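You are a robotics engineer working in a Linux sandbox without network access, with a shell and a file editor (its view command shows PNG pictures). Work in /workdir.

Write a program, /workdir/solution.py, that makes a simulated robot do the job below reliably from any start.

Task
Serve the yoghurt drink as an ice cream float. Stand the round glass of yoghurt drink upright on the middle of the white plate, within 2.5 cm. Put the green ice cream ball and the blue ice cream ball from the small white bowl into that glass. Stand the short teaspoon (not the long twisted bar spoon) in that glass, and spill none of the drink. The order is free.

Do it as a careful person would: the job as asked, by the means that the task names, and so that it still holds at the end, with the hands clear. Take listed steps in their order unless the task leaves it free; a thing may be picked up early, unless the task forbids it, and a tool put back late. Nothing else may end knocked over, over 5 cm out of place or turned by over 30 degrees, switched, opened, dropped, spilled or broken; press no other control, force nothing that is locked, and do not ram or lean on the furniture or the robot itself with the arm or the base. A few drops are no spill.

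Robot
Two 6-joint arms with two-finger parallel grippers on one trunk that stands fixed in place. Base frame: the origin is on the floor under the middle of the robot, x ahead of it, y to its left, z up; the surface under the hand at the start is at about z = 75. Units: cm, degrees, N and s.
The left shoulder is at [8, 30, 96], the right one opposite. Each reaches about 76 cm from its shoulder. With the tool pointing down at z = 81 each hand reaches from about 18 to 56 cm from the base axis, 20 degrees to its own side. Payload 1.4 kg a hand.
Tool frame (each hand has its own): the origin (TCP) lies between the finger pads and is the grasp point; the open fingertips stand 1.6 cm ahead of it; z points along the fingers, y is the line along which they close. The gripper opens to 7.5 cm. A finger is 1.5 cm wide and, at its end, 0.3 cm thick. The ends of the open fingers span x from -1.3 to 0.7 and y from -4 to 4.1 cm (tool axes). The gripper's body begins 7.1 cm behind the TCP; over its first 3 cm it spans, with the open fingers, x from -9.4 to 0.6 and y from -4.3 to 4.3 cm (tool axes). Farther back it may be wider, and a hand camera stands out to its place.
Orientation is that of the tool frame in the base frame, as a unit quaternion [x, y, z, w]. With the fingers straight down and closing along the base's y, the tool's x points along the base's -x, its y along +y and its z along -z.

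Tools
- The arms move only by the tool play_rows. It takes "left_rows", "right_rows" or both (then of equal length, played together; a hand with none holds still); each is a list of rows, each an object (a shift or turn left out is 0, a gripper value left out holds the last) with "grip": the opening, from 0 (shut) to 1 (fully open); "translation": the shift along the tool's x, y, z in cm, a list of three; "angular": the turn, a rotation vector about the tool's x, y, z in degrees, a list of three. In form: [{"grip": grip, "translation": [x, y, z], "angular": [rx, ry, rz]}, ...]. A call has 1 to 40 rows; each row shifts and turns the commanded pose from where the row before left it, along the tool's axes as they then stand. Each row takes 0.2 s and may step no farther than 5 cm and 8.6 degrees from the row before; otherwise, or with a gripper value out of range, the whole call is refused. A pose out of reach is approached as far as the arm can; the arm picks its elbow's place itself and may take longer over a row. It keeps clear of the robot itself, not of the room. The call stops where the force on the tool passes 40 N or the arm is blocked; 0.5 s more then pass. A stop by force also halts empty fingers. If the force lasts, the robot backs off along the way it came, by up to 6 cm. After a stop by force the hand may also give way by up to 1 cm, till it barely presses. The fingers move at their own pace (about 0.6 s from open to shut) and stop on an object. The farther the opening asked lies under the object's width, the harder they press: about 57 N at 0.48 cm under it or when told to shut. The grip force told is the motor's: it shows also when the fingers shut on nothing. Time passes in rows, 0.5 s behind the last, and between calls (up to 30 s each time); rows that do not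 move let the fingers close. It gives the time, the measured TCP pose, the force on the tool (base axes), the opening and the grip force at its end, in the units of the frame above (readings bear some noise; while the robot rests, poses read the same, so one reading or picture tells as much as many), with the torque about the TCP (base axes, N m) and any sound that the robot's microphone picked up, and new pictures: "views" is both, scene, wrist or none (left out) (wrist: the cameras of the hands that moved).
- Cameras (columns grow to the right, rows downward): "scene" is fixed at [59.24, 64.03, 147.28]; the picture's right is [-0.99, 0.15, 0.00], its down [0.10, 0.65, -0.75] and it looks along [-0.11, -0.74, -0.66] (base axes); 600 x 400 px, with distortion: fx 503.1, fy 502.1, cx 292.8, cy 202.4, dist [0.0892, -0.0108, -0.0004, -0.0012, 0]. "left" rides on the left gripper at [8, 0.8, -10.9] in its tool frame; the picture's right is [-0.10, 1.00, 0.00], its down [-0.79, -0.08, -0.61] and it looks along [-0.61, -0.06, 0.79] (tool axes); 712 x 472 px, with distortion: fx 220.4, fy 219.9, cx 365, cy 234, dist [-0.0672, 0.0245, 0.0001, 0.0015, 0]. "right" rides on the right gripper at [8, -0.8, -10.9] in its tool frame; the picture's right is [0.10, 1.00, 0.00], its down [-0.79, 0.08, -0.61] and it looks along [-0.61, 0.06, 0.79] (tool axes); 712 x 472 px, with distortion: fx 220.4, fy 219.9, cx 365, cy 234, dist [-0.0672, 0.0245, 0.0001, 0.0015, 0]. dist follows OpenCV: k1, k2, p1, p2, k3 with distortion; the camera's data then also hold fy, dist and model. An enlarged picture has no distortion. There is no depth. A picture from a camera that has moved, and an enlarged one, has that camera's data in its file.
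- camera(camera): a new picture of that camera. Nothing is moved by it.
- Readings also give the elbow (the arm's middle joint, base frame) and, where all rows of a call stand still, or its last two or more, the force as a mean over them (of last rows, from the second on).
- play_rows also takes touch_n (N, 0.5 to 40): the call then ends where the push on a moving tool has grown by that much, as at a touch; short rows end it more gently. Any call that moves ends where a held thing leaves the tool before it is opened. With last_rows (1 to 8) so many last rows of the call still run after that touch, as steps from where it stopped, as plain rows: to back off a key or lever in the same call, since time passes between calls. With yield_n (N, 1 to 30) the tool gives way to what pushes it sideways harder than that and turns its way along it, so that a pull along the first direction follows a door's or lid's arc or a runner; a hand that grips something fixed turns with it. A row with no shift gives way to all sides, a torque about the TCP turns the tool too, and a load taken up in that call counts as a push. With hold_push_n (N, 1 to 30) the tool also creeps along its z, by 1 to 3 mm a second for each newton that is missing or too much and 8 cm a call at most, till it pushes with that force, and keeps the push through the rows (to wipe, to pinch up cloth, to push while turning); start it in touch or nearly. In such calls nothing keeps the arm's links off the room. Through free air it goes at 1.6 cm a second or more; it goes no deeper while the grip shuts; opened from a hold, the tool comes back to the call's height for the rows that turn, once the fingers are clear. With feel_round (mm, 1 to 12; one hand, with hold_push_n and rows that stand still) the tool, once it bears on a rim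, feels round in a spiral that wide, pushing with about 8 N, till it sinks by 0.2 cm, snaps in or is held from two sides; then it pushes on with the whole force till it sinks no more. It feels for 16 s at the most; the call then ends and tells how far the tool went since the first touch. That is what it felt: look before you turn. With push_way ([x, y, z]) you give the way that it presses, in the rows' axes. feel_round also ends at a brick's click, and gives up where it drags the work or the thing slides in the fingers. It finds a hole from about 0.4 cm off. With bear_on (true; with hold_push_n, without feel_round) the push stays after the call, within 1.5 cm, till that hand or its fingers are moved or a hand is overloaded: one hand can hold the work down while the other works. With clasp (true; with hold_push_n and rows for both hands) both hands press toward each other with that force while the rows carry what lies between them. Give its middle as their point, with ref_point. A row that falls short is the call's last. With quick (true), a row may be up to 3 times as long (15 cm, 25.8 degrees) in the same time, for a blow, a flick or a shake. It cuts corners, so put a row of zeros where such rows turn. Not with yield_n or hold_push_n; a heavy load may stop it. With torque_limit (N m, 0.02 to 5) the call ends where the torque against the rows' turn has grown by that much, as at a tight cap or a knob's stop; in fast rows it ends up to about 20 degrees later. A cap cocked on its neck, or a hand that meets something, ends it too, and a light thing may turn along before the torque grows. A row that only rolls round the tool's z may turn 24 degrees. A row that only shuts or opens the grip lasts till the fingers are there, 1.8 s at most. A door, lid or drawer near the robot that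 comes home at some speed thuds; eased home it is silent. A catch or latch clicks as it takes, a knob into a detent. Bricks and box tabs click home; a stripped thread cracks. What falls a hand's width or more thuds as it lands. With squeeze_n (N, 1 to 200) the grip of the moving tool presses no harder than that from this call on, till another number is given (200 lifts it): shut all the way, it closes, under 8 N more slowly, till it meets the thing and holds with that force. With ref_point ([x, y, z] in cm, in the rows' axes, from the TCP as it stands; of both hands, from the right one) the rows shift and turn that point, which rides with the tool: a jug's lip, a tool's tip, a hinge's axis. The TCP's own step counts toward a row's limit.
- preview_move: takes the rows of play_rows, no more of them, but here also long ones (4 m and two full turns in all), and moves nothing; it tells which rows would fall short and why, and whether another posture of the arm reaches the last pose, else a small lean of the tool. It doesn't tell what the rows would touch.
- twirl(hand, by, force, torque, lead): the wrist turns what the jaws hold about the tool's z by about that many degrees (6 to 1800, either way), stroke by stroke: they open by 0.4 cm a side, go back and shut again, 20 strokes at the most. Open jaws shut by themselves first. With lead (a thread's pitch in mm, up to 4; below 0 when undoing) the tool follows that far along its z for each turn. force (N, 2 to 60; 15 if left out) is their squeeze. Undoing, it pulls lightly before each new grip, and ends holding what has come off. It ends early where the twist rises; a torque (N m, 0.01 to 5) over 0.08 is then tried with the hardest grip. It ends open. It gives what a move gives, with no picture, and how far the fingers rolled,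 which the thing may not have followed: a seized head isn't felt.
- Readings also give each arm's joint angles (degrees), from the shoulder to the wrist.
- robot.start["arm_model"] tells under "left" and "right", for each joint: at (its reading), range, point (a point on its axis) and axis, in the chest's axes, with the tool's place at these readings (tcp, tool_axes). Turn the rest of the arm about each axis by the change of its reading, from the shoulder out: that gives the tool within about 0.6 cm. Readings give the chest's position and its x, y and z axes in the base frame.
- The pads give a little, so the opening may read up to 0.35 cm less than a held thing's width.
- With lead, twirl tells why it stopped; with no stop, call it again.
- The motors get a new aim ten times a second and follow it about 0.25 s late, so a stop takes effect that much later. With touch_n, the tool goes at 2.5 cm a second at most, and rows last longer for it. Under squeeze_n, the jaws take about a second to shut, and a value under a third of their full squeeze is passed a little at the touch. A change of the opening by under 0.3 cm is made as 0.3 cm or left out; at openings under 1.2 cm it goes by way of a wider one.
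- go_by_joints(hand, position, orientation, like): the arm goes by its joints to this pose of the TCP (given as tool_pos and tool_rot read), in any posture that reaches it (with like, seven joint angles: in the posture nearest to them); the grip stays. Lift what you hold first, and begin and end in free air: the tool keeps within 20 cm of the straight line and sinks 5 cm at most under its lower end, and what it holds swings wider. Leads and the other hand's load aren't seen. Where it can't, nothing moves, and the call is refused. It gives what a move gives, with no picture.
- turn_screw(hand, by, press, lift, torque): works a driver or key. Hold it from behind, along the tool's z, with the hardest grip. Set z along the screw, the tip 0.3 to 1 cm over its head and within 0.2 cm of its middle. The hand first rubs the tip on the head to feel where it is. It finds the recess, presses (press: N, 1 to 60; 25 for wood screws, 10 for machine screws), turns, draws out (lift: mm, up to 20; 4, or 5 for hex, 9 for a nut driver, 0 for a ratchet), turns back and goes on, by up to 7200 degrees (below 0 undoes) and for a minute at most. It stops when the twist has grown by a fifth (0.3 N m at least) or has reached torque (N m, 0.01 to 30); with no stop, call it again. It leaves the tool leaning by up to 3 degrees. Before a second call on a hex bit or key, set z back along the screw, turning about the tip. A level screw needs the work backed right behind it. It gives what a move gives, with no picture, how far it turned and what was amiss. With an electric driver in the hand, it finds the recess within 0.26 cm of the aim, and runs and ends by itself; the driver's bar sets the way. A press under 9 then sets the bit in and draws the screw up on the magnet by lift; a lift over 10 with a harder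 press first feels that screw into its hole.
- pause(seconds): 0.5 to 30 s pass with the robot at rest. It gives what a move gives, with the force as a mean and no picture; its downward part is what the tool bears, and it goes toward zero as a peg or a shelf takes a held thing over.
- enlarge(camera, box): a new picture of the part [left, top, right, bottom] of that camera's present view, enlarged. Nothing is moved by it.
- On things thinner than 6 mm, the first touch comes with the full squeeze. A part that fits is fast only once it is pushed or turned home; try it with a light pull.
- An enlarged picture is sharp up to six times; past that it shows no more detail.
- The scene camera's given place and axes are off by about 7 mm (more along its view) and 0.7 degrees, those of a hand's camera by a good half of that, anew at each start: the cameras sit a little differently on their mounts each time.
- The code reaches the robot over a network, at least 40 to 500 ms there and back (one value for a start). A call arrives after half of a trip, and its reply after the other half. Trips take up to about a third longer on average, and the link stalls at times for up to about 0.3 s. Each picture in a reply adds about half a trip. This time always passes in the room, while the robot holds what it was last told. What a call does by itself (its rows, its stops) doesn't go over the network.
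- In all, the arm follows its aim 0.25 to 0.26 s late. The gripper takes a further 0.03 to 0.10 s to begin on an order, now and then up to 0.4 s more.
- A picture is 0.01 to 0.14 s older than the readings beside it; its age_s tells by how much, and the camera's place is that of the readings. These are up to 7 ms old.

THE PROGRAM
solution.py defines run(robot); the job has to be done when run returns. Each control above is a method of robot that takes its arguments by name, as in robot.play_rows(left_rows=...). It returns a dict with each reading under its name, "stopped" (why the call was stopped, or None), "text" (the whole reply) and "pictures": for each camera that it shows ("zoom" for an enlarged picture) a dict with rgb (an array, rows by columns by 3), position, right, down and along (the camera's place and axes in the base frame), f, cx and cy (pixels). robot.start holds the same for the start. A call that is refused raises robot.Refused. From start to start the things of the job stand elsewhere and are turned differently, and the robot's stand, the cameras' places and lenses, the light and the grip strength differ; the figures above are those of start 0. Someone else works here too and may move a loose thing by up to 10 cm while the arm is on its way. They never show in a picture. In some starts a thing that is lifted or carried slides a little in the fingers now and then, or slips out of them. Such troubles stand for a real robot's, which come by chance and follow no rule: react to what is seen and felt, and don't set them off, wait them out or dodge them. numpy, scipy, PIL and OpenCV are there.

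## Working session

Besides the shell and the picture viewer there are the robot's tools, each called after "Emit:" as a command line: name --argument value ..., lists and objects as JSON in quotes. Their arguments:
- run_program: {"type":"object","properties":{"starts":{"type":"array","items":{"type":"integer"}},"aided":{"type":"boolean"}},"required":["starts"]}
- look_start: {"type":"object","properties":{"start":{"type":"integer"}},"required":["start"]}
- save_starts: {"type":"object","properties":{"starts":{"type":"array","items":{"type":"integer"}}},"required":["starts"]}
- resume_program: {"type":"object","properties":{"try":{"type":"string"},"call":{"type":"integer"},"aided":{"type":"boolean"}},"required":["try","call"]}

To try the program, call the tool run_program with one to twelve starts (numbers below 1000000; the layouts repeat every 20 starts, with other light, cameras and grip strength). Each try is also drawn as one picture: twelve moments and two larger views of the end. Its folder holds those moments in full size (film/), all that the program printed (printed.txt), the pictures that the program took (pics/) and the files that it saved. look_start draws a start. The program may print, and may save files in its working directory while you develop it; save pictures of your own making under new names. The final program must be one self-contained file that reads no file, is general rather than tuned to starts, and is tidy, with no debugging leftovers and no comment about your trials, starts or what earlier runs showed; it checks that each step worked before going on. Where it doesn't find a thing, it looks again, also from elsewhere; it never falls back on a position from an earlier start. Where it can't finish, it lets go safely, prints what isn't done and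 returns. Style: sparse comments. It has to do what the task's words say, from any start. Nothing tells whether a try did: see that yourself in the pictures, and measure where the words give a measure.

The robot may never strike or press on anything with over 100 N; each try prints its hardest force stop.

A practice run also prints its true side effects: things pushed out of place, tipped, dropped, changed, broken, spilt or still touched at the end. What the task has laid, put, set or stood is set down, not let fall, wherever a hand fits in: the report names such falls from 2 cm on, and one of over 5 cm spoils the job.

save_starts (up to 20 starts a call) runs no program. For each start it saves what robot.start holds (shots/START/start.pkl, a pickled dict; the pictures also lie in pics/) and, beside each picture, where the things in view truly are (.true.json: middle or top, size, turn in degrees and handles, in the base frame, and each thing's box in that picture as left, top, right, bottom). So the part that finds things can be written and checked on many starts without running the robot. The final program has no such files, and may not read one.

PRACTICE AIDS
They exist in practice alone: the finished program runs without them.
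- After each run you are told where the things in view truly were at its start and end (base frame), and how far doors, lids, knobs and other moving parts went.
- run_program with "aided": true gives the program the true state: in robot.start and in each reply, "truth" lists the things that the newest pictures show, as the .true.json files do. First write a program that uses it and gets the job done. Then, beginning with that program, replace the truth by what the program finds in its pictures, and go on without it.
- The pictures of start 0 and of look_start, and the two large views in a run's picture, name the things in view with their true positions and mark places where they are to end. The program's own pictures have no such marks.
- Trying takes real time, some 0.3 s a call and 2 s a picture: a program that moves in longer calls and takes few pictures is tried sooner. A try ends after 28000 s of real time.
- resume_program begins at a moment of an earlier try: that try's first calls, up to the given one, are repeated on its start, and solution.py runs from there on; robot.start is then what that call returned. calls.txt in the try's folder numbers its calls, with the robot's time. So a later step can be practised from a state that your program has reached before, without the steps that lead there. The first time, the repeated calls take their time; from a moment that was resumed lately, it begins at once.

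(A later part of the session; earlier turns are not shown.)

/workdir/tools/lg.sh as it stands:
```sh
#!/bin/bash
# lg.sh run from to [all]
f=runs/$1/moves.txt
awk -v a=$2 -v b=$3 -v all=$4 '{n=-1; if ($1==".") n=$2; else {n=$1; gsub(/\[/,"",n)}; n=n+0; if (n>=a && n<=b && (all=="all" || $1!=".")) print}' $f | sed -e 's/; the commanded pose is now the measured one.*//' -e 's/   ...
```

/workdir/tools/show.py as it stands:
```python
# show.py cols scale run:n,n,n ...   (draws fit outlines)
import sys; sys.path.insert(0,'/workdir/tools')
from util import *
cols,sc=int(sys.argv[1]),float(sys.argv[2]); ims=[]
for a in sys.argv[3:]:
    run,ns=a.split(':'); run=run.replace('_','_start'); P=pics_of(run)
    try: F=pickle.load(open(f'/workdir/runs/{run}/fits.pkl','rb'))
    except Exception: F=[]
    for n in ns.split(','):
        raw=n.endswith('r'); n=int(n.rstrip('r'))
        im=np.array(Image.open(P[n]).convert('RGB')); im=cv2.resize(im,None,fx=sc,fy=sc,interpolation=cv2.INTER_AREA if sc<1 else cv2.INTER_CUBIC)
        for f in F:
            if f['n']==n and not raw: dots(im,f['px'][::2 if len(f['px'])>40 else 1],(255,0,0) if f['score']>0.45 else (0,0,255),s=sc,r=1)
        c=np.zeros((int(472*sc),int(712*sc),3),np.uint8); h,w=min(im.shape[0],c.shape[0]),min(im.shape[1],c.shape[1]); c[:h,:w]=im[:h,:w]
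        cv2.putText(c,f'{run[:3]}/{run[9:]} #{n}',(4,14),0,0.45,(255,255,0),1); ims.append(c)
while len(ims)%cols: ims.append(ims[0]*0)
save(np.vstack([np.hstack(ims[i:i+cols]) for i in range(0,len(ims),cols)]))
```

View /tmp/b.png

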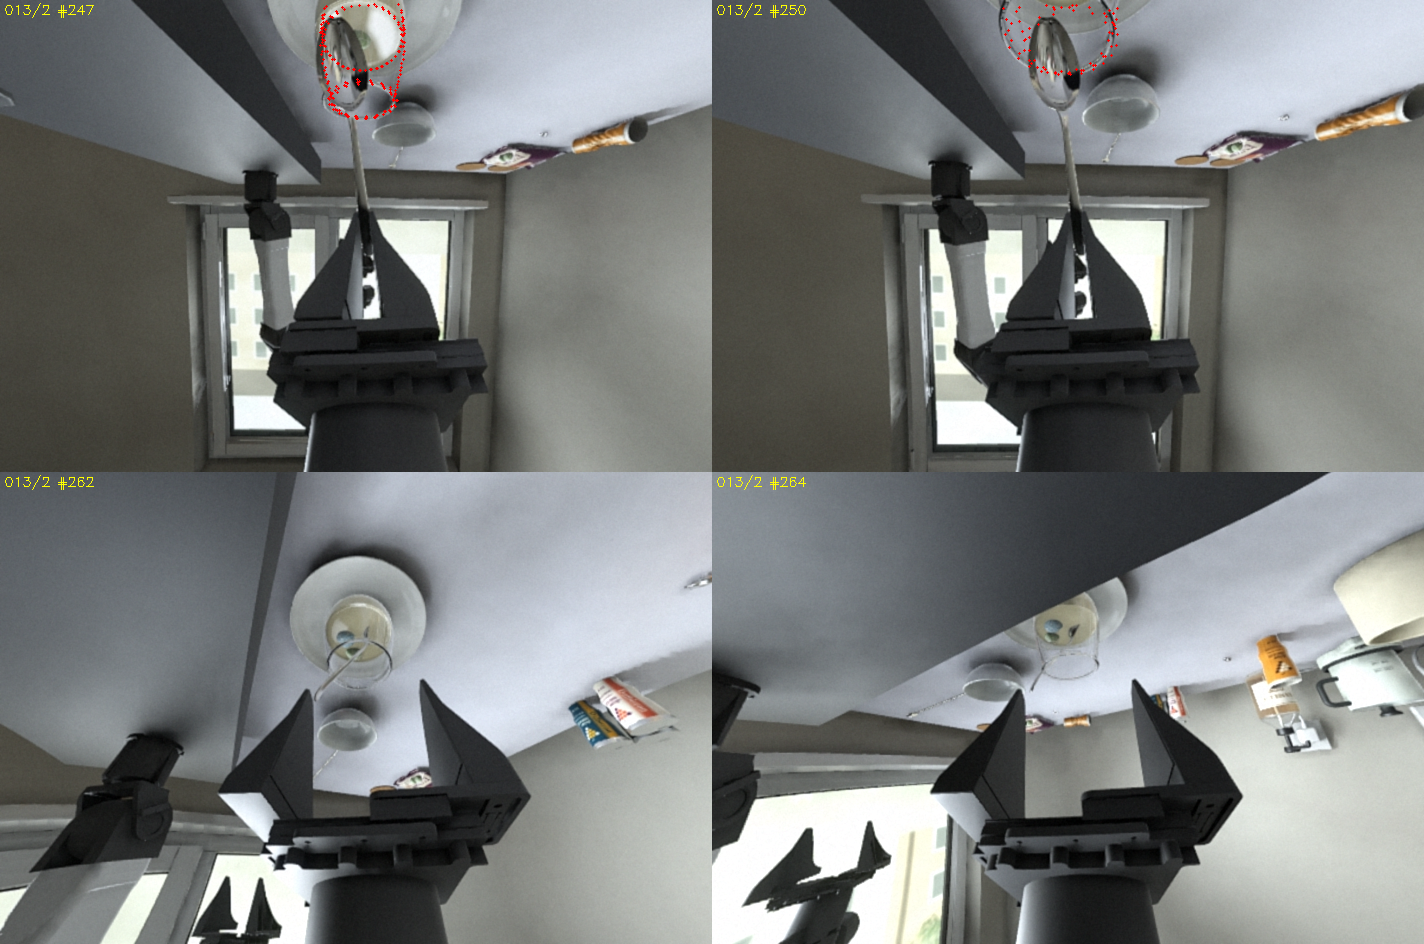

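```bash
cd /workdir && for s in 2 3 13 14; do echo "== $s"; grep -E "fit spoon|guess spoon" runs/013_start$s/moves.txt | sed -e 's/  */ /g' | cut -c1-130 | awk '!seen[$3 $4 $5 $6 $7]++' | head -24; done; echo; for s in 5 6 7 8 9 10 11 19; do grep -E "fit spoon|guess spoon" runs/013_start$s/moves.txt | sed -e 's/  */ /g' | cut -c1-110 | head -3; done
```

```text
== 2
[206 421s] guess spoon 0.69 [42.4 15.2] d=[ 0.2 -2.5]
[209 432s] fit spoon [43.73 16.55 75. ] 162 score 0.66 d=[ 1.53 -1.15 0. ] -5 tcp [38.96 18.41 92.12]
[213 442s] fit spoon [43.11 17.3 75. ] 160 score 0.7 d=[ 0.91 -0.4 0. ] -8 tcp [43.74 16.1 87.12]
[215 448s] fit spoon [42.43 17.37 75. ] 166 score 0.62 d=[ 0.23 -0.33 0. ] 0 tcp [43.58 16.98 80.26]
[229 476s] fit spoon [43.93 14.18 75. ] 84 score 0.8 d=[ 1.23 -0.82 0.1 ] -2 tcp [39.94 15.47 93.14]
[233 487s] fit spoon [43.18 13.18 75. ] 79 score 0.86 d=[ 0.48 -1.82 0.1 ] -7 tcp [43.63 9.72 87.2 ]
[235 491s] fit spoon [43.13 13.38 75. ] 80 score 0.81 d=[ 0.43 -1.62 0.1 ] -6 tcp [42.65 8.98 80.4 ]
[271 571s] fit spoon [16.98 -4.75 75. ] 270 score 0.33 d=[-9.12 0.25 -0.4 ] -133 tcp [ 24.55 -12.47 93.2 ]
[274 580s] guess spoon 0.41 [54.6 53.4] d=[28.5 58.4]
[277 590s] fit spoon [62.93 54.12 75. ] 180 score 0.31 d=[36.83 59.12 -0.4 ] 137 tcp [48.92 52.39 93.88]
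[277 590s] guess spoon 0.38 [ 85.6 -12.6] d=[59.5 -7.6]
[281 602s] guess spoon 0.37 [84.6 30.4] d=[58.5 35.4]
[281 602s] guess spoon 0.36 [76. 9.] d=[49.9 14. ]
[284 616s] guess spoon 0.5 [15.4 2.2] d=[-10.7 7.2]
[286 623s] fit spoon [18.15 5.83 75. ] 270 score 0.56 d=[-7.95 10.83 -0.4 ] -133 tcp [14.44 5.46 93.5 ]
[290 631s] fit spoon [18.02 6.2 75. ] 270 score 0.46 d=[-8.08 11.2 -0.4 ] -133 tcp [16.39 8.76 93.5 ]
[293 642s] guess spoon 0.42 [54.6 53.6] d=[28.5 58.6]
[296 651s] fit spoon [63.06 54.07 75. ] 186 score 0.32 d=[36.96 59.07 -0.4 ] 143 tcp [49.15 52.83 93.9 ]
[296 651s] guess spoon 0.37 [ 85.6 -12.6] d=[59.5 -7.6]
[300 664s] guess spoon 0.39 [84.6 30.4] d=[58.5 35.4]
[303 678s] guess spoon 0.5 [15.4 2.6] d=[-10.7 7.6]
[305 685s] fit spoon [18.27 5.98 75. ] 270 score 0.52 d=[-7.83 10.98 -0.4 ] -133 tcp [14.19 5.93 93.54]
[309 693s] fit spoon [18.4 0.1 75. ] 276 score 0.43 d=[-7.7 5.1 -0.4] -127 tcp [16.8 8.88 93.51]
[315 714s] fit spoon [62.81 54.07 75. ] 180 score 0.32 d=[36.71 59.07 -0.4 ] 137 tcp [48.93 52.62 94. ]
== 3
[251 422s] guess spoon 0.66 [34. 21.6] d=[ 0.1 -2. ]
[254 432s] fit spoon [34.15 23.05 75. ] 192 score 0.67 d=[ 0.25 -0.55 0. ] -1 tcp [31.34 23.88 91.2 ]
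[258 440s] fit spoon [33.77 23.3 75. ] -168 score 0.71 d=[-0.13 -0.3 0. ] -1 tcp [34.24 23.23 86.47]
[260 443s] fit spoon [33.6 23.63 75. ] -169 score 0.62 d=[-0.3 0.03 0. ] -2 tcp [34.19 23.25 79.93]
[284 474s] fit spoon [34.15 22.93 75. ] 132 score 0.79 d=[-0.15 -0.57 0.3 ] 4 tcp [30.45 24.28 93.03]
[288 482s] fit spoon [33.9 22.93 75. ] 132 score 0.82 d=[-0.4 -0.57 0.3 ] 4 tcp [37.31 20. 86.63]
[290 485s] fit spoon [33.85 23.25 75. ] 131 score 0.81 d=[-0.45 -0.25 0.3 ] 3 tcp [37.2 19.7 80.52]
[330 546s] fit spoon [41.17 2.84 75. ] 138 score 0.22 d=[ 2.38 7.24 -0.4 ] -13 tcp [35.92 -2.72 93.28]
[333 555s] guess spoon 0.4 [15.4 39. ] d=[-23.4 43.4]
[333 555s] guess spoon 0.39 [59.8 54. ] d=[21. 58.4]
[335 564s] guess spoon 0.53 [82.6 -4. ] d=[43.8 0.4]
[337 573s] fit spoon [84.97 0.88 75. ] 348 score 0.14 d=[46.17 5.28 -0.4 ] -163 tcp [69.82 -8.2 93.95]
[337 573s] guess spoon 0.35 [ 40.8 -41. ] d=[ 2. -36.6]
[341 587s] guess spoon 0.56 [ 15.8 -28.2] d=[-23. -23.8]
[348 607s] guess spoon 0.4 [15. 39.6] d=[-23.8 44. ]
[350 615s] guess spoon 0.46 [82.4 6.2] d=[43.6 10.6]
[354 630s] fit spoon [82.77 5.2 75. ] 168 score 0.27 d=[43.97 9.6 -0.4 ] 17 tcp [69.68 10.38 93.87]
[354 630s] guess spoon 0.39 [ 41.4 -35.2] d=[ 2.6 -30.8]
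[357 638s] guess spoon 0.55 [ 15.8 -38. ] d=[-23. -33.6]
[364 655s] guess spoon 0.41 [15. 39.6] d=[-23.8 44. ]
[366 662s] fit spoon [24.77 31.68 75. ] 324 score 0.2 d=[-14.03 36.08 -0.4 ] 173 tcp [14.49 39.61 95.17]
[369 671s] guess spoon 0.45 [82.8 6.6] d=[44. 11.]
[373 687s] fit spoon [83.42 5.35 75. ] 174 score 0.27 d=[44.62 9.75 -0.4 ] 23 tcp [69.94 10.42 93.63]
[373 687s] guess spoon 0.4 [ 41.4 -35.2] d=[ 2.6 -30.8]
== 13
[190 316s] guess spoon 0.67 [39.2 32.6] d=[0.7 0.6]
[193 325s] fit spoon [37.7 32.08 75. ] 162 score 0.67 d=[-0.8 0.08 0. ] -3 tcp [35.47 31.85 91.61]
[197 333s] fit spoon [37.7 31.83 75. ] 170 score 0.67 d=[-0.8 -0.17 0. ] 4 tcp [38.41 31.92 86.97]
[199 336s] fit spoon [24.9 19.03 75. ] 162 score 0.0 d=[ -5. -13.47 0. ] -4 tcp [37.99 31.59 80.11]
[202 340s] fit spoon [30.58 32.2 75. ] 162 score 0.64 d=[ 0.68 -0.3 0. ] -3 tcp [34.34 31.41 91.53]
[206 348s] fit spoon [29.83 32.95 75. ] 162 score 0.7 d=[-0.07 0.45 0. ] -3 tcp [34.85 30.65 86.85]
[208 350s] fit spoon [30.15 33.03 75. ] 162 score 0.69 d=[0.25 0.53 0. ] -3 tcp [34.44 31.3 80.46]
[247 411s] fit spoon [39.46 2.73 75. ] 150 score 0.26 d=[ 5.96 -4.47 -0.4 ] -18 tcp [31.44 10.02 93.55]
[250 420s] guess spoon 0.45 [ 37.4 -14.2] d=[ 3.9 -21.4]
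[253 431s] fit spoon [ 30.65 -16.22 75. ] 132 score 0.32 d=[ -2.85 -23.42 -0.4 ] -36 tcp [ 34.04 -16.17 93.85]
[253 431s] guess spoon 0.38 [80.2 8. ] d=[46.7 0.8]
[256 437s] guess spoon 0.47 [ 37.6 -33.6] d=[ 4.1 -40.8]
[258 445s] fit spoon [ 36.35 -46.47 75. ] 270 score 0.56 d=[ 2.85 -53.67 -0.4 ] 102 tcp [ 34.15 -33.27 93.47]
[262 457s] fit spoon [ 37.72 -46.97 75. ] -88 score 0.61 d=[ 4.22 -54.17 -0.4 ] 104 tcp [ 36.47 -42.06 86.53]
[264 460s] fit spoon [ 38.05 -47.52 75. ] -91 score 0.65 d=[ 4.55 -54.72 -0.4 ] 102 tcp [ 37.82 -42.28 80.7 ]
== 14
[149 247s] guess spoon 0.7 [26.4 16.8] d=[2.2 1.5]
[152 258s] fit spoon [24.61 16.32 75. ] 210 score 0.7 d=[0.41 1.02 0. ] 2 tcp [21.92 17.05 91.76]
[156 267s] fit spoon [24.24 15.95 75. ] -152 score 0.72 d=[0.04 0.65 0. ] 0 tcp [28.03 18.2 86.88]
[158 270s] fit spoon [11.44 3.15 75. ] -160 score 0.0 d=[ -5.96 -10.35 0. ] -8 tcp [27.99 17.87 80.18]
[161 276s] fit spoon [17.86 22.32 75. ] 270 score 0.36 d=[0.46 8.82 0. ] 62 tcp [21.12 17.84 91.78]
[164 285s] guess spoon 0.56 [20.6 15.6] d=[3.2 2.1]
[167 296s] fit spoon [19.56 18.62 75. ] 270 score 0.54 d=[2.16 5.12 0. ] 62 tcp [16.6 16.44 91.85]
[177 322s] fit spoon [19.44 19.12 75. ] 270 score 0.48 d=[2.04 5.62 0. ] 62 tcp [16.63 16.78 92.18]
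[187 347s] fit spoon [19.31 18.75 75. ] 270 score 0.47 d=[1.91 5.25 0. ] 62 tcp [16.95 16.89 92. ]
[187 347s] guess spoon 0.43 [57. 53.6] d=[39.6 40.1]
[189 355s] fit spoon [62.34 46.87 75. ] 174 score 0.36 d=[44.94 33.37 0. ] -34 tcp [49.53 49.37 91.01]
[193 367s] guess spoon 0.53 [73.8 1.8] d=[ 56.4 -11.7]
[195 376s] fit spoon [82.92 7.68 75. ] 216 score 0.3 d=[65.52 -5.82 0. ] 8 tcp [63.09 -3.01 89.47]
[195 376s] guess spoon 0.39 [80.6 21.6] d=[63.2 8.1]
[199 390s] guess spoon 0.61 [ 15.2 -43.6] d=[ -2.2 -57.1]
[206 407s] guess spoon 0.55 [20.2 15.4] d=[2.8 1.9]
[209 419s] fit spoon [19.54 18.67 75. ] 270 score 0.57 d=[2.14 5.17 0. ] 62 tcp [16.34 16.3 91.92]

[194 344s] guess spoon 0.77 [31.6 21.8] d=[0.2 0.1]
[197 354s] fit spoon [31.4 23.82 75. ] 276 score 0.82 d=[0. 2.12 0. ] 0 tcp [27.62 24.38 91.72]
[201 365s] fit spoon [29.9 22.95 75. ] -84 score 0.81 d=[-1.5 1.25 0. ] 0 tcp [30.82 28.45 86.79]
[183 303s] guess spoon 0.82 [36.4 24. ] d=[-0.3 -1.5]
[186 312s] fit spoon [37.2 25.44 75. ] 102 score 0.74 d=[ 0.5 -0.06 0. ] -4 tcp [33.47 25.3 91.4 ]
[190 322s] fit spoon [36.7 25.06 75. ] 104 score 0.86 d=[ 0. -0.44 0. ] -2 tcp [38.07 20.95 86.6 ]
[149 225s] guess spoon 0.69 [45.4 13.2] d=[ 1.7 -0.4]
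[152 236s] fit spoon [45.77 12.26 75. ] 306 score 0.69 d=[ 2.07 -1.34 0. ] 7 tcp [40.98 16.35 91.97]
[156 245s] fit spoon [44.52 12.64 75. ] -59 score 0.78 d=[ 0.82 -0.96 0. ] 2 tcp [45.37 13.14 87.14]
[251 435s] guess spoon 0.73 [30. 15.4] d=[ 0.6 -0.2]
[254 446s] fit spoon [29.06 16.09 75. ] 276 score 0.81 d=[-0.34 0.49 0. ] 1 tcp [26.8 16.91 91.61]
[258 457s] fit spoon [29.43 16.21 75. ] -84 score 0.84 d=[0.03 0.61 0. ] 1 tcp [28.22 20.43 86.73]
[201 485s] guess spoon 0.86 [24.4 16.8] d=[-0.3 1.5]
[204 496s] fit spoon [24.58 15.36 75. ] 234 score 0.6 d=[-0.12 0.06 0. ] 4 tcp [21.88 16.92 91.59]
[208 506s] fit spoon [24.08 15.73 75. ] -136 score 0.7 d=[-0.62 0.43 0. ] -6 tcp [27.5 18.82 86.69]
[133 229s] guess spoon 0.78 [45.8 26.8] d=[ 1.2 -0.3]
[136 239s] fit spoon [46. 27.72 75. ] 156 score 0.61 d=[1.4 0.62 0. ] -9 tcp [41.94 25.6 92.14]
[140 248s] fit spoon [45.13 27.22 75. ] 164 score 0.69 d=[0.53 0.12 0. ] -2 tcp [46.3 27.22 87.11]
[207 329s] guess spoon 0.76 [20.2 -1.8] d=[-1.6 -0.2]
[210 340s] fit spoon [21.29 2.59 75. ] 276 score 0.81 d=[-0.51 4.19 0. ] 1 tcp [19.87 -3.09 91.98]
[217 360s] fit spoon [21.29 -1.41 75. ] -89 score 0.51 d=[-0.51 0.19 0. ] -4 tcp [21.12 4.17 86.94]
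[206 349s] guess spoon 0.64 [46.4 9.8] d=[0.1 2.4]
[209 359s] fit spoon [46.61 7.04 75. ] 186 score 0.66 d=[ 0.31 -0.36 0. ] -1 tcp [43.99 8.34 91.78]
[213 368s] fit spoon [46.36 7.54 75. ] -174 score 0.6 d=[0.06 0.14 0. ] -1 tcp [46.23 7.01 85.68]
```

```bash
cd /workdir && cat src/find.py; sed -n 1,105p src/base.py
```

```text
TABLE = 75.0
PLATFORM = np.array([[-30, -43, 0], [16, 43, 84]])
PLATE_R, PLATE_H, PLATE_FLOOR = 8.42, 1.9, 0.6
BOWL_R, BOWL_H, BOWL_FLOOR = 5.8, 4.6, 0.5
BALL_R = 1.2
GLASS_Z = np.array([0, 0.3, 0.8, 1.5, 2.2, 3, 4, 5, 6, 7, 8, 8.8])
GLASS_R = np.array([2.66, 3.22, 3.6, 3.88, 3.99, 4.03, 4.0, 3.88, 3.68, 3.45, 3.22, 3.08])
RIM_R, RIM_H, DRINK_R, DRINK_H = 3.1, 9.05, 3.8, 3.2
SPOON_L = 14.0


def channels(rgb):
    """Log brightness, yellowness and greenness."""
    r, g, b = np.log(rgb.astype(np.float32) + 12).transpose(2, 0, 1)
    return np.dstack([(r + g + b) / 3, (r + g) / 2 - b, g - (r + b) / 2])


def blur(img, sigma):
    return cv2.GaussianBlur(img, (0, 0), sigma)


def correlate(img, kernel):
    return cv2.filter2D(img.astype(np.float32), -1, kernel.astype(np.float32), borderType=cv2.BORDER_CONSTANT)


class Plan:
    """A picture resampled onto level planes; rows run along x, columns along y."""

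    def __init__(self, view, xs=(12, 90), ys=(-55, 60), cell=0.2):
        self.view, self.cell = view, cell
        self.x, self.y = np.arange(*xs, cell), np.arange(*ys, cell)
        self.source = channels(view.rgb)
        centre = np.array([self.x.mean(), self.y.mean(), TABLE])
        per_cell = view.K[0, 0] * cell / np.linalg.norm(centre - view.p)
        if per_cell > 1.5:
            self.source = blur(self.source, 0.4 * per_cell)

    @classmethod
    def around(cls, view, centre, reach, cell):
        return cls(view, (centre[0] - reach, centre[0] + reach), (centre[1] - reach, centre[1] + reach), cell)

    def distance(self, centre):
        return np.hypot(self.x[:, None] - centre[0], self.y - centre[1])

    def layer(self, z):
        pts = np.stack(np.broadcast_arrays(self.x[:, None], self.y[None], z), -1)
        px = self.view.project(pts).astype(np.float32)
        img = cv2.remap(self.source, px[..., 0], px[..., 1], cv2.INTER_LINEAR, borderMode=cv2.BORDER_REPLICATE)
        eye = self.view.p
        overhead = pts + (eye - pts) * np.clip((PLATFORM[1, 2] - z) / (eye[2] - z), 0, 1)
        hidden = (np.minimum(pts[..., 0] + 1, overhead[..., 0]) < PLATFORM[1, 0]) & (np.abs(pts[..., 1]) < PLATFORM[1, 1])
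        return img, self.view.sees(pts, 2) & ~hidden

    def offsets(self, reach):
        a = np.arange(-np.ceil(reach / self.cell), np.ceil(reach / self.cell) + 1) * self.cell
        return np.meshgrid(a, a, indexing='ij')

    def ring(self, z, radius, floor=0.012):
        """How well the edges round each place follow a level circle: 1 at most."""
        img, seen = self.layer(z)
        g = blur(img[..., 0], 0.8)
        gx, gy = cv2.Sobel(g, -1, 0, 1) / 8, cv2.Sobel(g, -1, 1, 0) / 8
        norm = seen / (blur(gx * gx + gy * gy, 1.0) + floor ** 2)
        dx, dy = self.offsets(radius + 1)
        k = np.exp(-0.5 * ((np.hypot(dx, dy) - radius) / (0.8 * self.cell)) ** 2)
        k, a = k / k.sum(), 2 * np.arctan2(dy, dx)
        return correlate((gx * gx - gy * gy) * norm, k * np.cos(a)) + correlate(2 * gx * gy * norm, k * np.sin(a))

    def disc(self, img, outer, inner=-1.0):
        r = np.hypot(*self.offsets(outer))
        k = (r <= outer) & (r > inner)
        return correlate(img, k / k.sum())

    def peaks(self, score, count=3, apart=4.0):
        score, out = score.copy(), []
        for _ in range(count):
            i, j = np.unravel_index(score.argmax(), score.shape)
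            out.append((float(score[i, j]), np.array([self.x[i], self.y[j]])))
            score[self.distance(out[-1][1]) < apart] = -np.inf
        return out

    def table_colour(self):
        img, seen = self.layer(TABLE)
        return np.median(img[seen] if seen.any() else self.source.reshape(-1, 3), axis=0)

    def plate(self):
        return self.ring(TABLE + PLATE_H, PLATE_R)

    def bowl(self):
        img, _ = self.layer(TABLE + BOWL_H)
        return self.ring(TABLE + BOWL_H, BOWL_R - 0.1) * np.minimum(self.disc(self.plain(img), BOWL_R - 0.8) / 0.3, 1)

    def glass(self, foot=TABLE):
        ref = self.table_colour()
        img, seen = self.layer(foot + DRINK_H)
        d = img - ref
        drink = np.clip(np.maximum(d[..., 1] / 0.2, (img[..., 0] - 5.35) / 0.1), 0, 1) * (d[..., 0] > -0.3) * (d[..., 1] < 0.6) * seen
        fill = self.disc(drink, DRINK_R - 0.5)
        return fill * (self.ring(foot + RIM_H, RIM_R) + self.ring(foot + DRINK_H, DRINK_R)).clip(0)

    def plain(self, img):
        """How much each place looks like bare counter or white china."""
        d = img - self.table_colour()
        gx, gy = np.gradient(blur(img[..., 0], 0.2 / self.cell), self.cell)
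        odd = (d[..., 0] / 0.7) ** 4 + (d[..., 1] / 0.16) ** 2 + (d[..., 2] / 0.08) ** 2 + (gx * gx + gy * gy) / 0.35 ** 2
        return np.exp(-odd)

    def tint(self, colour, z):
        img, seen = self.layer(z)
        d = img - self.table_colour()
        cold, warm = d[..., 2] - d[..., 1] / 2, d[..., 1] + 2 * d[..., 2] / 3
        tint = np.minimum(cold / 0.06, warm / 0.2) if colour == 'green' else np.minimum(cold / 0.15, -d[..., 1] / 0.15)
        return tint.clip(0, 1) * seen

    def ball(self, colour, z):
        img, tint = self.layer(z)[0], self.tint(colour, z)
        spot = self.disc(tint, BALL_R - 0.2) - 1.5 * self.disc(tint, BALL_R + 1.6, BALL_R + 0.7)
        return spot * np.minimum(self.disc(self.plain(img), BALL_R + 3, BALL_R + 0.7) / 0.5, 1)

    def spoon(self, z=TABLE, headings=range(0, 360, 6)):
        """Score and heading (handle to bowl) of a teaspoon with its middle at each place."""
        img, seen = self.layer(z + 0.7)
        level = (img[..., 0] * 40).astype(np.uint8)
        ground = cv2.medianBlur(level, 2 * int(3.5 / self.cell) + 1) / 40
        tint = np.linalg.norm(img[..., 1:] - self.table_colour()[1:], axis=-1)
        mark, plain = np.tanh((np.hypot(img[..., 0] - ground, tint) / 0.2) ** 2) * seen, np.where(seen, self.plain(img), 0.75)
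        for score, centre in self.peaks(self.plate(), 1):
            if score > 0.6:
                mark *= np.where(np.abs(self.distance(centre) - PLATE_R) < 1.0, 0.5, 1)
        dx, dy = self.offsets(SPOON_L / 2 + 3)
        best, heading = np.full(seen.shape, -1.0), np.zeros(seen.shape)

        def mean(img, part):
            return correlate(img, part / part.sum())
        for h in headings:
            c, s = np.cos(np.radians(h)), np.sin(np.radians(h))
            u, v = dx * c + dy * s, dy * c - dx * s
            oval, off, handle = np.hypot((u - 4.8) / 2.15, v / 1.45), np.abs(v), (u > -6.6) & (u < 1.8)
            neck, grip = mean(mark, handle & (u > -2) & (off < 0.22)), mean(mark, handle & (u < -2) & (off < 0.3))
            flank = np.maximum(*(mean(mark, handle & (side * v > 0.8) & (side * v < 1.6)) for side in (1, -1)))
            beyond = np.maximum(*(mean(mark, (side * u > 7.7) & (side * u < 10) & (off < 0.4)) for side in (1, -1)))
            cup = mean(mark, oval < 0.9) - mean(mark, (oval > 1.3) & (oval < 1.8))
            score = cup.clip(0) ** 0.4 * ((neck - flank).clip(0) * (grip - flank).clip(0) * (grip - 0.7 * beyond).clip(0)) ** 0.2
            score *= np.minimum(mean(plain, (np.abs(u) < 9.5) & (off < 3.5) & (oval > 1.5) & ((off > 1.3) | (u < -8))) / 0.75, 1)
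            heading[score > best], best = h, np.maximum(best, score)
        return best, heading
import copy
import itertools
from typing import NamedTuple

import numpy as np
import cv2
from scipy.ndimage import distance_transform_edt
from scipy.spatial.transform import Rotation as Rot

UP = np.array([0.0, 0.0, 1.0])


def unit(v):
    v = np.asarray(v, float)
    return v / np.linalg.norm(v, axis=-1, keepdims=True)


def rotvec(v):
    return Rot.from_rotvec(v).as_matrix()


def logrot(R):
    return Rot.from_matrix(R).as_rotvec()


def tool_frame(yaw, pitch, roll=0.0):
    """Fingers down, pitched outward by pitch toward the heading yaw, then rolled about them."""
    down = np.diag([-1.0, 1.0, -1.0])
    return Rot.from_euler('ZY', [yaw, -pitch], degrees=True).as_matrix() @ down @ rotvec([0, 0, np.radians(roll)])


class View:
    def __init__(self, pic):
        self.rgb = np.asarray(pic['rgb'])
        self.p = np.array(pic['position'], float)
        u, _, vt = np.linalg.svd(np.array([pic['right'], pic['down'], pic['along']], float).T)
        self.R = u @ vt
        self.K = np.array([[pic['f'], 0, pic['cx']], [0, pic.get('fy', pic['f']), pic['cy']], [0, 0, 1]], float)
        self.dist = np.array(pic.get('dist', np.zeros(5)), float)
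        self.open = np.ones(self.rgb.shape[:2], bool)

    def project(self, pts):
        c = (np.asarray(pts, float) - self.p) @ self.R
        z = np.maximum(c[..., 2], 1e-3)
        x, y = c[..., 0] / z, c[..., 1] / z
        k1, k2, p1, p2, k3 = self.dist
        r2 = x * x + y * y
        g = 1 + r2 * (k1 + r2 * (k2 + r2 * k3))
        xd = x * g + 2 * p1 * x * y + p2 * (r2 + 2 * x * x)
        yd = y * g + p1 * (r2 + 2 * y * y) + 2 * p2 * x * y
        return np.stack([self.K[0, 0] * xd + self.K[0, 2], self.K[1, 1] * yd + self.K[1, 2]], -1)

    def sees(self, pts, margin=0):
        c = (np.asarray(pts, float) - self.p) @ self.R
        px, (h, w) = self.project(pts), self.rgb.shape[:2]
        ahead = c[..., 2] > 0.35 * np.linalg.norm(c, axis=-1)
        inside = np.all((px >= margin) & (px <= np.array([w, h]) - 1 - margin), axis=-1)
        return ahead & inside & self.open[px[..., 1].clip(0, h - 1).astype(int), px[..., 0].clip(0, w - 1).astype(int)]

    def rays(self, px):
        px = np.asarray(px, float)
        n = cv2.undistortPointsIter(px.reshape(-1, 1, 2), self.K, self.dist, None, None, (cv2.TERM_CRITERIA_COUNT, 20, 0))
        d = np.c_[n.reshape(-1, 2), np.ones(len(n))] @ self.R.T
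        return unit(d).reshape(px.shape[:-1] + (3,))

    def on_plane(self, px, z):
        d = self.rays(px)
        return self.p + d * ((z - self.p[2]) / d[..., 2])[..., None]


class Kinematics:
    def __init__(self, model, chest_pos, chest_axes):
        C, c = np.array(chest_axes, float).T, np.array(chest_pos, float)
        self.live = [i for i, a in enumerate(model['axis']) if np.linalg.norm(a) > 0.5]
        self.at = np.array(model['at'])[self.live]
        self.range = np.array(model['range'])[self.live]
        self.point = np.array(model['point'])[self.live] @ C.T + c
        self.axis = unit(np.array(model['axis'])[self.live] @ C.T)
        self.tcp = C @ np.array(model['tcp']) + c
        u, _, vt = np.linalg.svd(C @ np.array(model['tool_axes']).T)
        self.R0 = u @ vt

    def forward(self, q):
        R, t = np.eye(3), np.zeros(3)
        points, axes = [], []
        turns = rotvec(self.axis * np.radians(q - self.at)[:, None])
        for p, a, Q in zip(self.point, self.axis, turns):
            points.append(R @ p + t)
            axes.append(R @ a)
            t = t + R @ (p - Q @ p)
            R = R @ Q
        return R @ self.tcp + t, R @ self.R0, np.array(points), np.array(axes)

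    def inverse(self, p, R, q0, margin=2.0):
        lo, hi = self.range[:, 0] + margin, self.range[:, 1] - margin
        q = np.clip(q0, lo, hi)
        for _ in range(40):
            pp, RR, pts, ax = self.forward(q)
            e = np.r_[p - pp, 20 * logrot(R @ RR.T)]
            if np.linalg.norm(e) < 0.02:
                break
            J = np.r_[np.cross(ax, pp - pts).T, 20 * ax.T]
            dq = np.degrees(np.linalg.solve(J.T @ J + 1.0 * np.eye(len(q)), J.T @ e))
            q = np.clip(q + dq * min(1, 25 / np.abs(dq).max()), lo, hi)
        return q, float(np.linalg.norm(e))
```

```bash
cd /workdir && python3 tools/show.py 3 0.66 013_14:152,156,158,161,167,169r 013_13:258,262,264 013_2:286 013_11:210,217 && cp /tmp/a.png /tmp/b.png; tools/lg.sh 013_start14 150 172 all; sed -n 150,172p runs/013_start14/calls.txt | tr '\n' ';'
```

```text
 . 150 l n=17 p=[ 27.5 12.71 102.85] lag=[-0.25 -0.22 0.24] [-0.4 0.1 -0.2] F=[0.7, 1.2, 0.7] w=7.51 0.1 
 . 151 l n=6 p=[21.95 17.05 91.81] lag=[-0.13 -0.33 0.18] [-0. 0.6 -0.2] F=[3.4, -2.4, 1.3] w=7.51 0.0 
[152 258s] fit spoon [24.61 16.32 75. ] 210 score 0.7 d=[0.41 1.02 0. ] 2 tcp [21.92 17.05 91.76]
 . 153 l n=4 p=[29.23 12.27 93.54] lag=[-0.63 -0.21 -0. ] [-0. 0.8 -0.1] F=[-3.4, 1.2, -0.8] w=7.51 0.0 
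 . 155 l n=15 p=[28.08 18.22 86.93] lag=[-0.2 -0.22 0.23] [ 0.3 -0.4 -0.6] F=[0.0, -0.1, 1.0] w=3.22 0.1 
[156 267s] fit spoon [24.24 15.95 75. ] -152 score 0.72 d=[0.04 0.65 0. ] 0 tcp [28.03 18.2 86.88]
[156 267s] spoon plan left (-4.4, 15, 1, 0) False True
 . 157 l n=7 p=[28.05 17.9 80.21] lag=[-0.15 -0.23 0.24] [0. 0.2 0.5] F=[-1.7, 0.6, 0.9] w=3.22 0.1 
[158 270s] fit spoon [11.44 3.15 75. ] -160 score 0.0 d=[ -5.96 -10.35 0. ] -8 tcp [27.99 17.87 80.18]
[158 270s] trouble the teaspoon is not where it was
 . 159 l n=8 p=[27.64 17.97 87.53] lag=[-0.56 -0.16 -0.23] [0.3 0.9 0.3] F=[0.7, 0.8, -2.6] w=3.22 0.1 
 . 160 l n=14 p=[21.13 17.85 91.81] lag=[-0.31 -0.26 0.18] [-0.3 0.6 0.3] F=[4.0, -1.5, 2.4] w=7.49 0.0 
[161 276s] fit spoon [17.86 22.32 75. ] 270 score 0.36 d=[0.46 8.82 0. ] 62 tcp [21.12 17.84 91.78]
 . 162 l n=6 p=[ 27.73 12.94 102.58] lag=[-0.17 -0.18 -0.03] [-0.3 0.1 -0. ] F=[-3.9, 3.1, -4.2] w=7.49 0.1 
 . 163 l n=17 p=[ 23.55 50.73 102.58] lag=[-0.22 -0.43 -0.03] [-0.2 0.6 -0.1] F=[-1.0, -2.1, -2.6] w=7.49 0.1 
[164 285s] guess spoon 0.56 [20.6 15.6] d=[3.2 2.1]
 . 165 l n=20 p=[ 23.25 8.56 102.81] lag=[-0.24 -0.02 0.2 ] [-0.5 0.3 -0. ] F=[0.4, -0.3, 0.2] w=7.49 0.1 
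 . 166 l n=6 p=[16.61 16.42 91.89] lag=[-0.22 -0.32 0.26] [ 0.2 0.6 -0.3] F=[2.8, -2.5, 2.3] w=7.49 0.0 
[167 296s] fit spoon [19.56 18.62 75. ] 270 score 0.54 d=[2.16 5.12 0. ] 62 tcp [16.6 16.44 91.85]
 . 168 l n=3 p=[24.05 14.33 93.23] lag=[-0.5 -0.11 -0.31] [0.1 1. 0. ] F=[-4.7, 0.9, -2.4] w=7.49 0.0 
[169 301s] trouble the teaspoon is out of reach
 . 170 l n=4 p=[19.38 18.18 92.58] lag=[ 2.53 -2.72 0.95] [-2.6 -2.7 -0.3] F=[1.8, 0.1, 1.6] w=7.49 0.0 ["left hand out of reach, approached as far as the arm can: row 3 (row 3: the arm woul
[171 304s] trouble the left arm halted: it fell short
 . 172 l n=6 p=[ 26.61 12.11 102.39] lag=[-0.13 0.39 -0.22] [0. 0. 0.6] F=[-3.8, 2.6, -2.6] w=7.49 0.0 
150 256.2 s play_rows;151 258.0 s play_rows;152 258.2 s camera;153 262.7 s play_rows;154 262.8 s camera;155 266.6 s play_rows;156 266.8 s camera;157 269.5 s play_rows;158 269.6 s camera;159 272.4 s play_rows;160 275.9 s play_rows;161 276.1 s camera;162 280.9 s play_rows;163 285.0 s play_rows;164 285.1 s camera;165 294.7 s play_rows;166 296.5 s play_rows;167 296.7 s camera;168 300.9 s play_rows;169 301.1 s camera;170 302.5 s play_rows;171 304.2 s pause;172 306.0 s play_rows;
```

View /tmp/b.png

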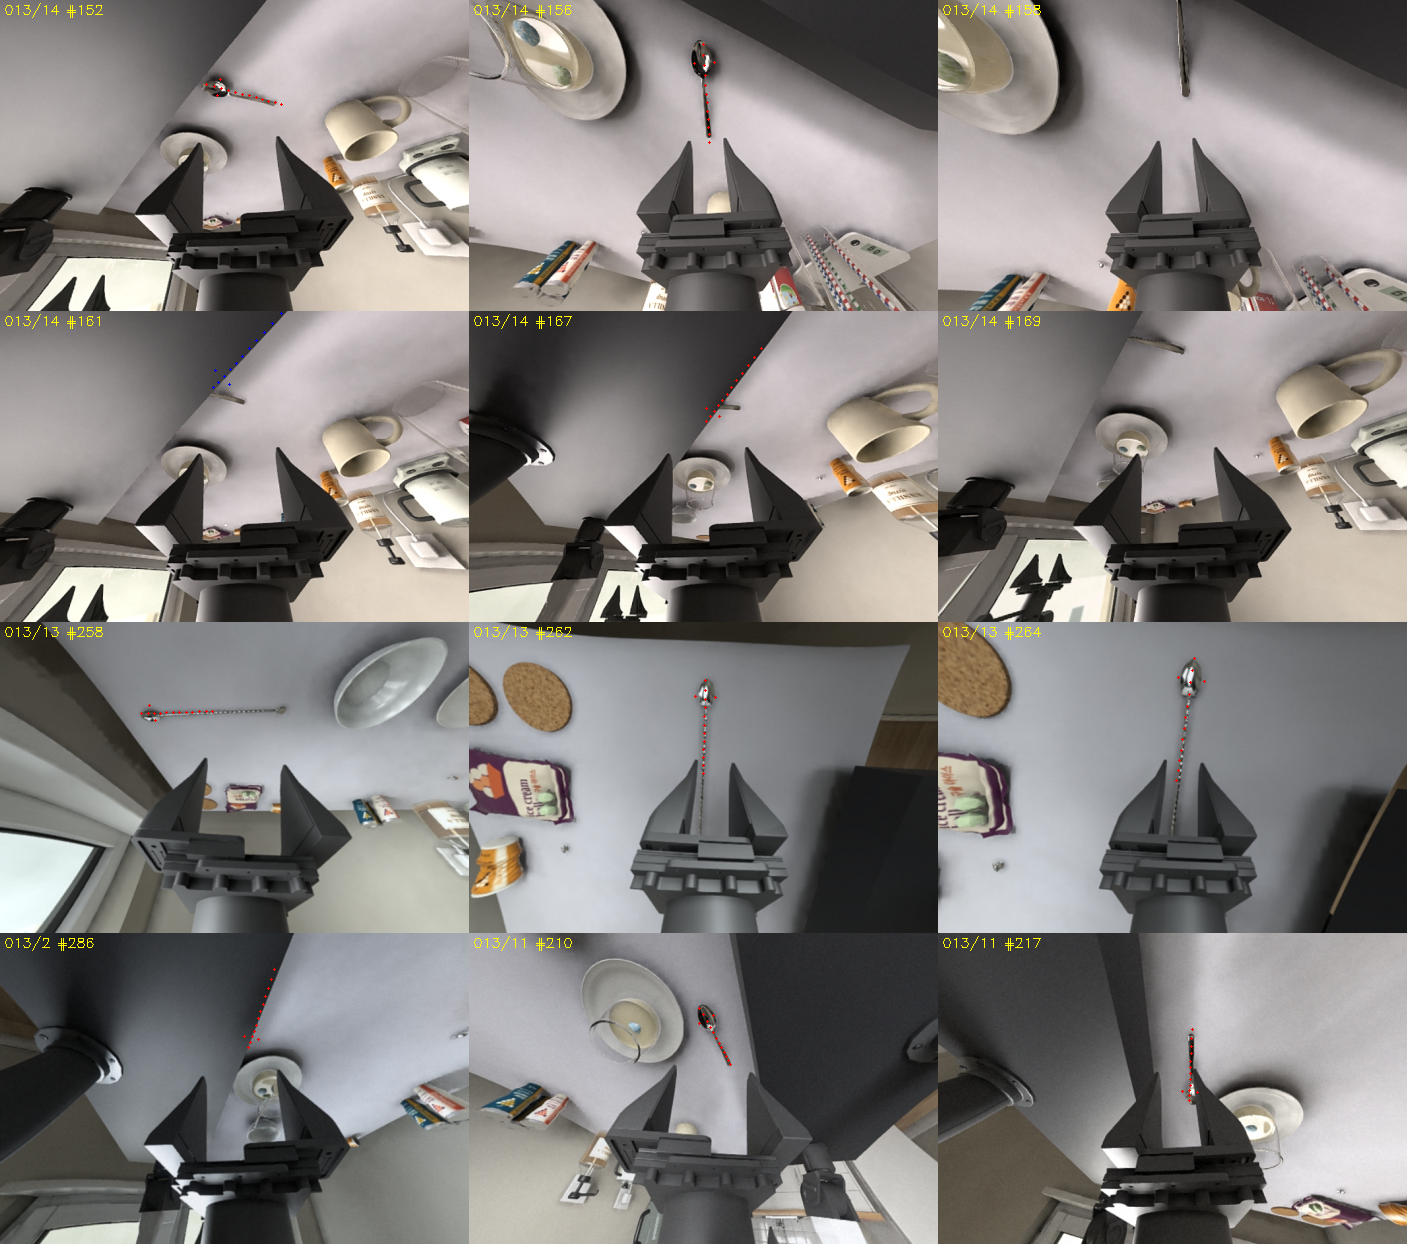

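```bash
cd /workdir && cp solution.py /tmp/solution_v3.py && cat > solution.py <<'EOF'
def run(robot):
    def play(tag, rows, **kw):
        r = robot.play_rows(right_rows=rows, **kw)
        print(tag, r['right_gripper_width'], r['right_finger_force'], r['right_tool_pos'], r['stopped'])
        return r
    def grip(w, n=3, **kw):
        return play(f'grip {w}', [{'grip': w / 7.5}] + [{}] * n, **kw)
    def move(dz, n):
        return play(f'move {dz}', [{'translation': [0, 0, dz / n]}] * n)
    grip(2.75, squeeze_n=200)
    move(0.6, 2)
    for w in (1.98, 1.98, 1.95, 1.92, 1.98):
        grip(w)
        move(-4, 6)
        move(4, 8)
        grip(2.75)
    grip(1.95)
    move(-4, 6)
    move(4, 8)
    grip(2.75)
    move(-10, 10)
EOF
```

```text
(no output)
```

Emit:
resume_program --try "013_start5" --call 55

```text
start 5: the program ran to its end; ended at 147 s after 27 calls; force stops 0; side effects: none; picture: runs/014_start5/film.png
truly, at the start (base frame, cm): round glass middle [70.2, -5.9, 79.6], turned -90.0 degrees; side plate middle [47.7, -2.7, 76.0], turned 10.0 degrees; green ice cream ball middle [33.0, -26.0, 76.7], turned -90.0 degrees; blue ice cream ball middle [35.0, -22.0, 76.7], turned -90.0 degrees; teaspoon middle [31.4, 21.7, 75.7], turned -84.0 degrees; glass top [70.2, -5.9, 75.4], turned -90.0 degrees; mug middle [42.0, 34.5, 79.7], turned 110.0 degrees; small bowl middle [34.0, -24.0, 77.3], turned -90.0 degrees; tall glass middle [44.0, 45.0, 82.5], turned -90.0 degrees; paper straw middle [42.2, 53.1, 85.8], turned -84.0 degrees; paper straw middle [43.5, 53.5, 85.8], turned -50.0 degrees; paper straw middle [44.2, 54.1, 85.8], turned -37.0 degrees; paper straw middle [44.7, 54.9, 85.8], turned -26.0 degrees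; paper straw middle [39.5, 58.0, 85.8], turned 145.0 degrees; paper straw middle [45.0, 55.7, 85.8], turned -14.0 degrees; paper straw middle [40.2, 58.6, 85.8], turned 134.0 degrees
truly, at the end (base frame, cm): round glass middle [47.4, -2.4, 80.2], turned -75.0 degrees; side plate middle [47.7, -2.7, 76.0], turned 10.0 degrees; green ice cream ball middle [32.4, -25.5, 76.7], turned -126.0 degrees; blue ice cream ball middle [35.0, -22.0, 76.7], turned -90.0 degrees; teaspoon middle [31.4, 21.7, 75.7], turned -84.0 degrees; glass top [47.4, -2.4, 76.0], turned -75.0 degrees; small bowl middle [34.0, -24.0, 77.3], turned -90.0 degrees; paper straw middle [39.5, 58.0, 85.8], turned 145.0 degrees; paper straw middle [40.2, 58.6, 85.8], turned 134.0 degrees; paper straw middle [42.2, 53.1, 85.8], turned -84.0 degrees; paper straw middle [43.5, 53.5, 85.8], turned -50.0 degrees; paper straw middle [44.7, 54.9, 85.8], turned -26.0 degrees; paper straw middle [44.2, 58.2, 85.8], turned 48.0 degrees; paper straw middle [45.0, 55.7, 85.8], turned -14.0 degrees; paper straw middle [44.8, 57.1, 85.8], turned 15.0 degrees; pint glass middle [41.9, 56.1, 82.5], turned -90.0 degrees
grip 2.75 2.73 0.0 [33.23, -25.5, 78.17] None
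move 0.6 2.73 0.0 [33.3, -25.44, 77.69] None
grip 1.98 1.98 2.6 [33.26, -25.44, 77.64] stopped in row 3 (right hand): the held thing left the tool; the commanded pose is now the measured one
move -4 1.98 2.8 [32.73, -25.75, 81.15] None
move 4 1.98 2.9 [33.56, -25.46, 77.99] None
grip 2.75 2.79 0.1 [33.48, -25.47, 77.95] None
grip 1.98 2.04 2.1 [33.42, -25.4, 77.92] None
move -4 2.04 2.5 [32.77, -25.73, 81.24] None
move 4 2.04 2.0 [33.49, -25.46, 77.95] None
grip 2.75 2.73 0.1 [33.44, -25.45, 77.92] None
grip 1.95 1.98 2.7 [33.46, -25.43, 77.88] None
move -4 1.98 2.3 [32.72, -25.76, 81.34] None
move 4 1.98 2.9 [33.52, -25.45, 78.08] None
grip 2.75 2.79 0.1 [33.42, -25.42, 77.93] None
grip 1.92 1.95 3.4 [33.41, -25.45, 77.92] None
move -4 1.95 3.4 [32.72, -25.8, 81.3] None
move 4 1.95 3.5 [33.48, -25.45, 78.06] None
grip 2.75 2.73 0.1 [33.35, -25.48, 77.88] None
grip 1.98 1.98 2.7 [33.43, -25.45, 77.88] stopped in row 4 (right hand): the held thing left the tool; the commanded pose is now the measured one
move -4 1.98 2.8 [32.93, -25.78, 81.45] None
move 4 1.98 2.8 [33.78, -25.37, 78.16] None
grip 2.75 2.79 0.0 [33.66, -25.42, 78.09] None
grip 1.95 1.86 5.0 [33.58, -25.44, 78.06] stopped in row 4 (right hand): the held thing left the tool; the commanded pose is now the measured one
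move -4 1.86 4.4 [33.03, -25.77, 81.69] None
move 4 1.86 4.3 [33.89, -25.43, 78.43] None
grip 2.75 2.76 0.1 [33.73, -25.4, 78.28] None
move -10 2.76 0.0 [32.78, -26.23, 87.62] None
```

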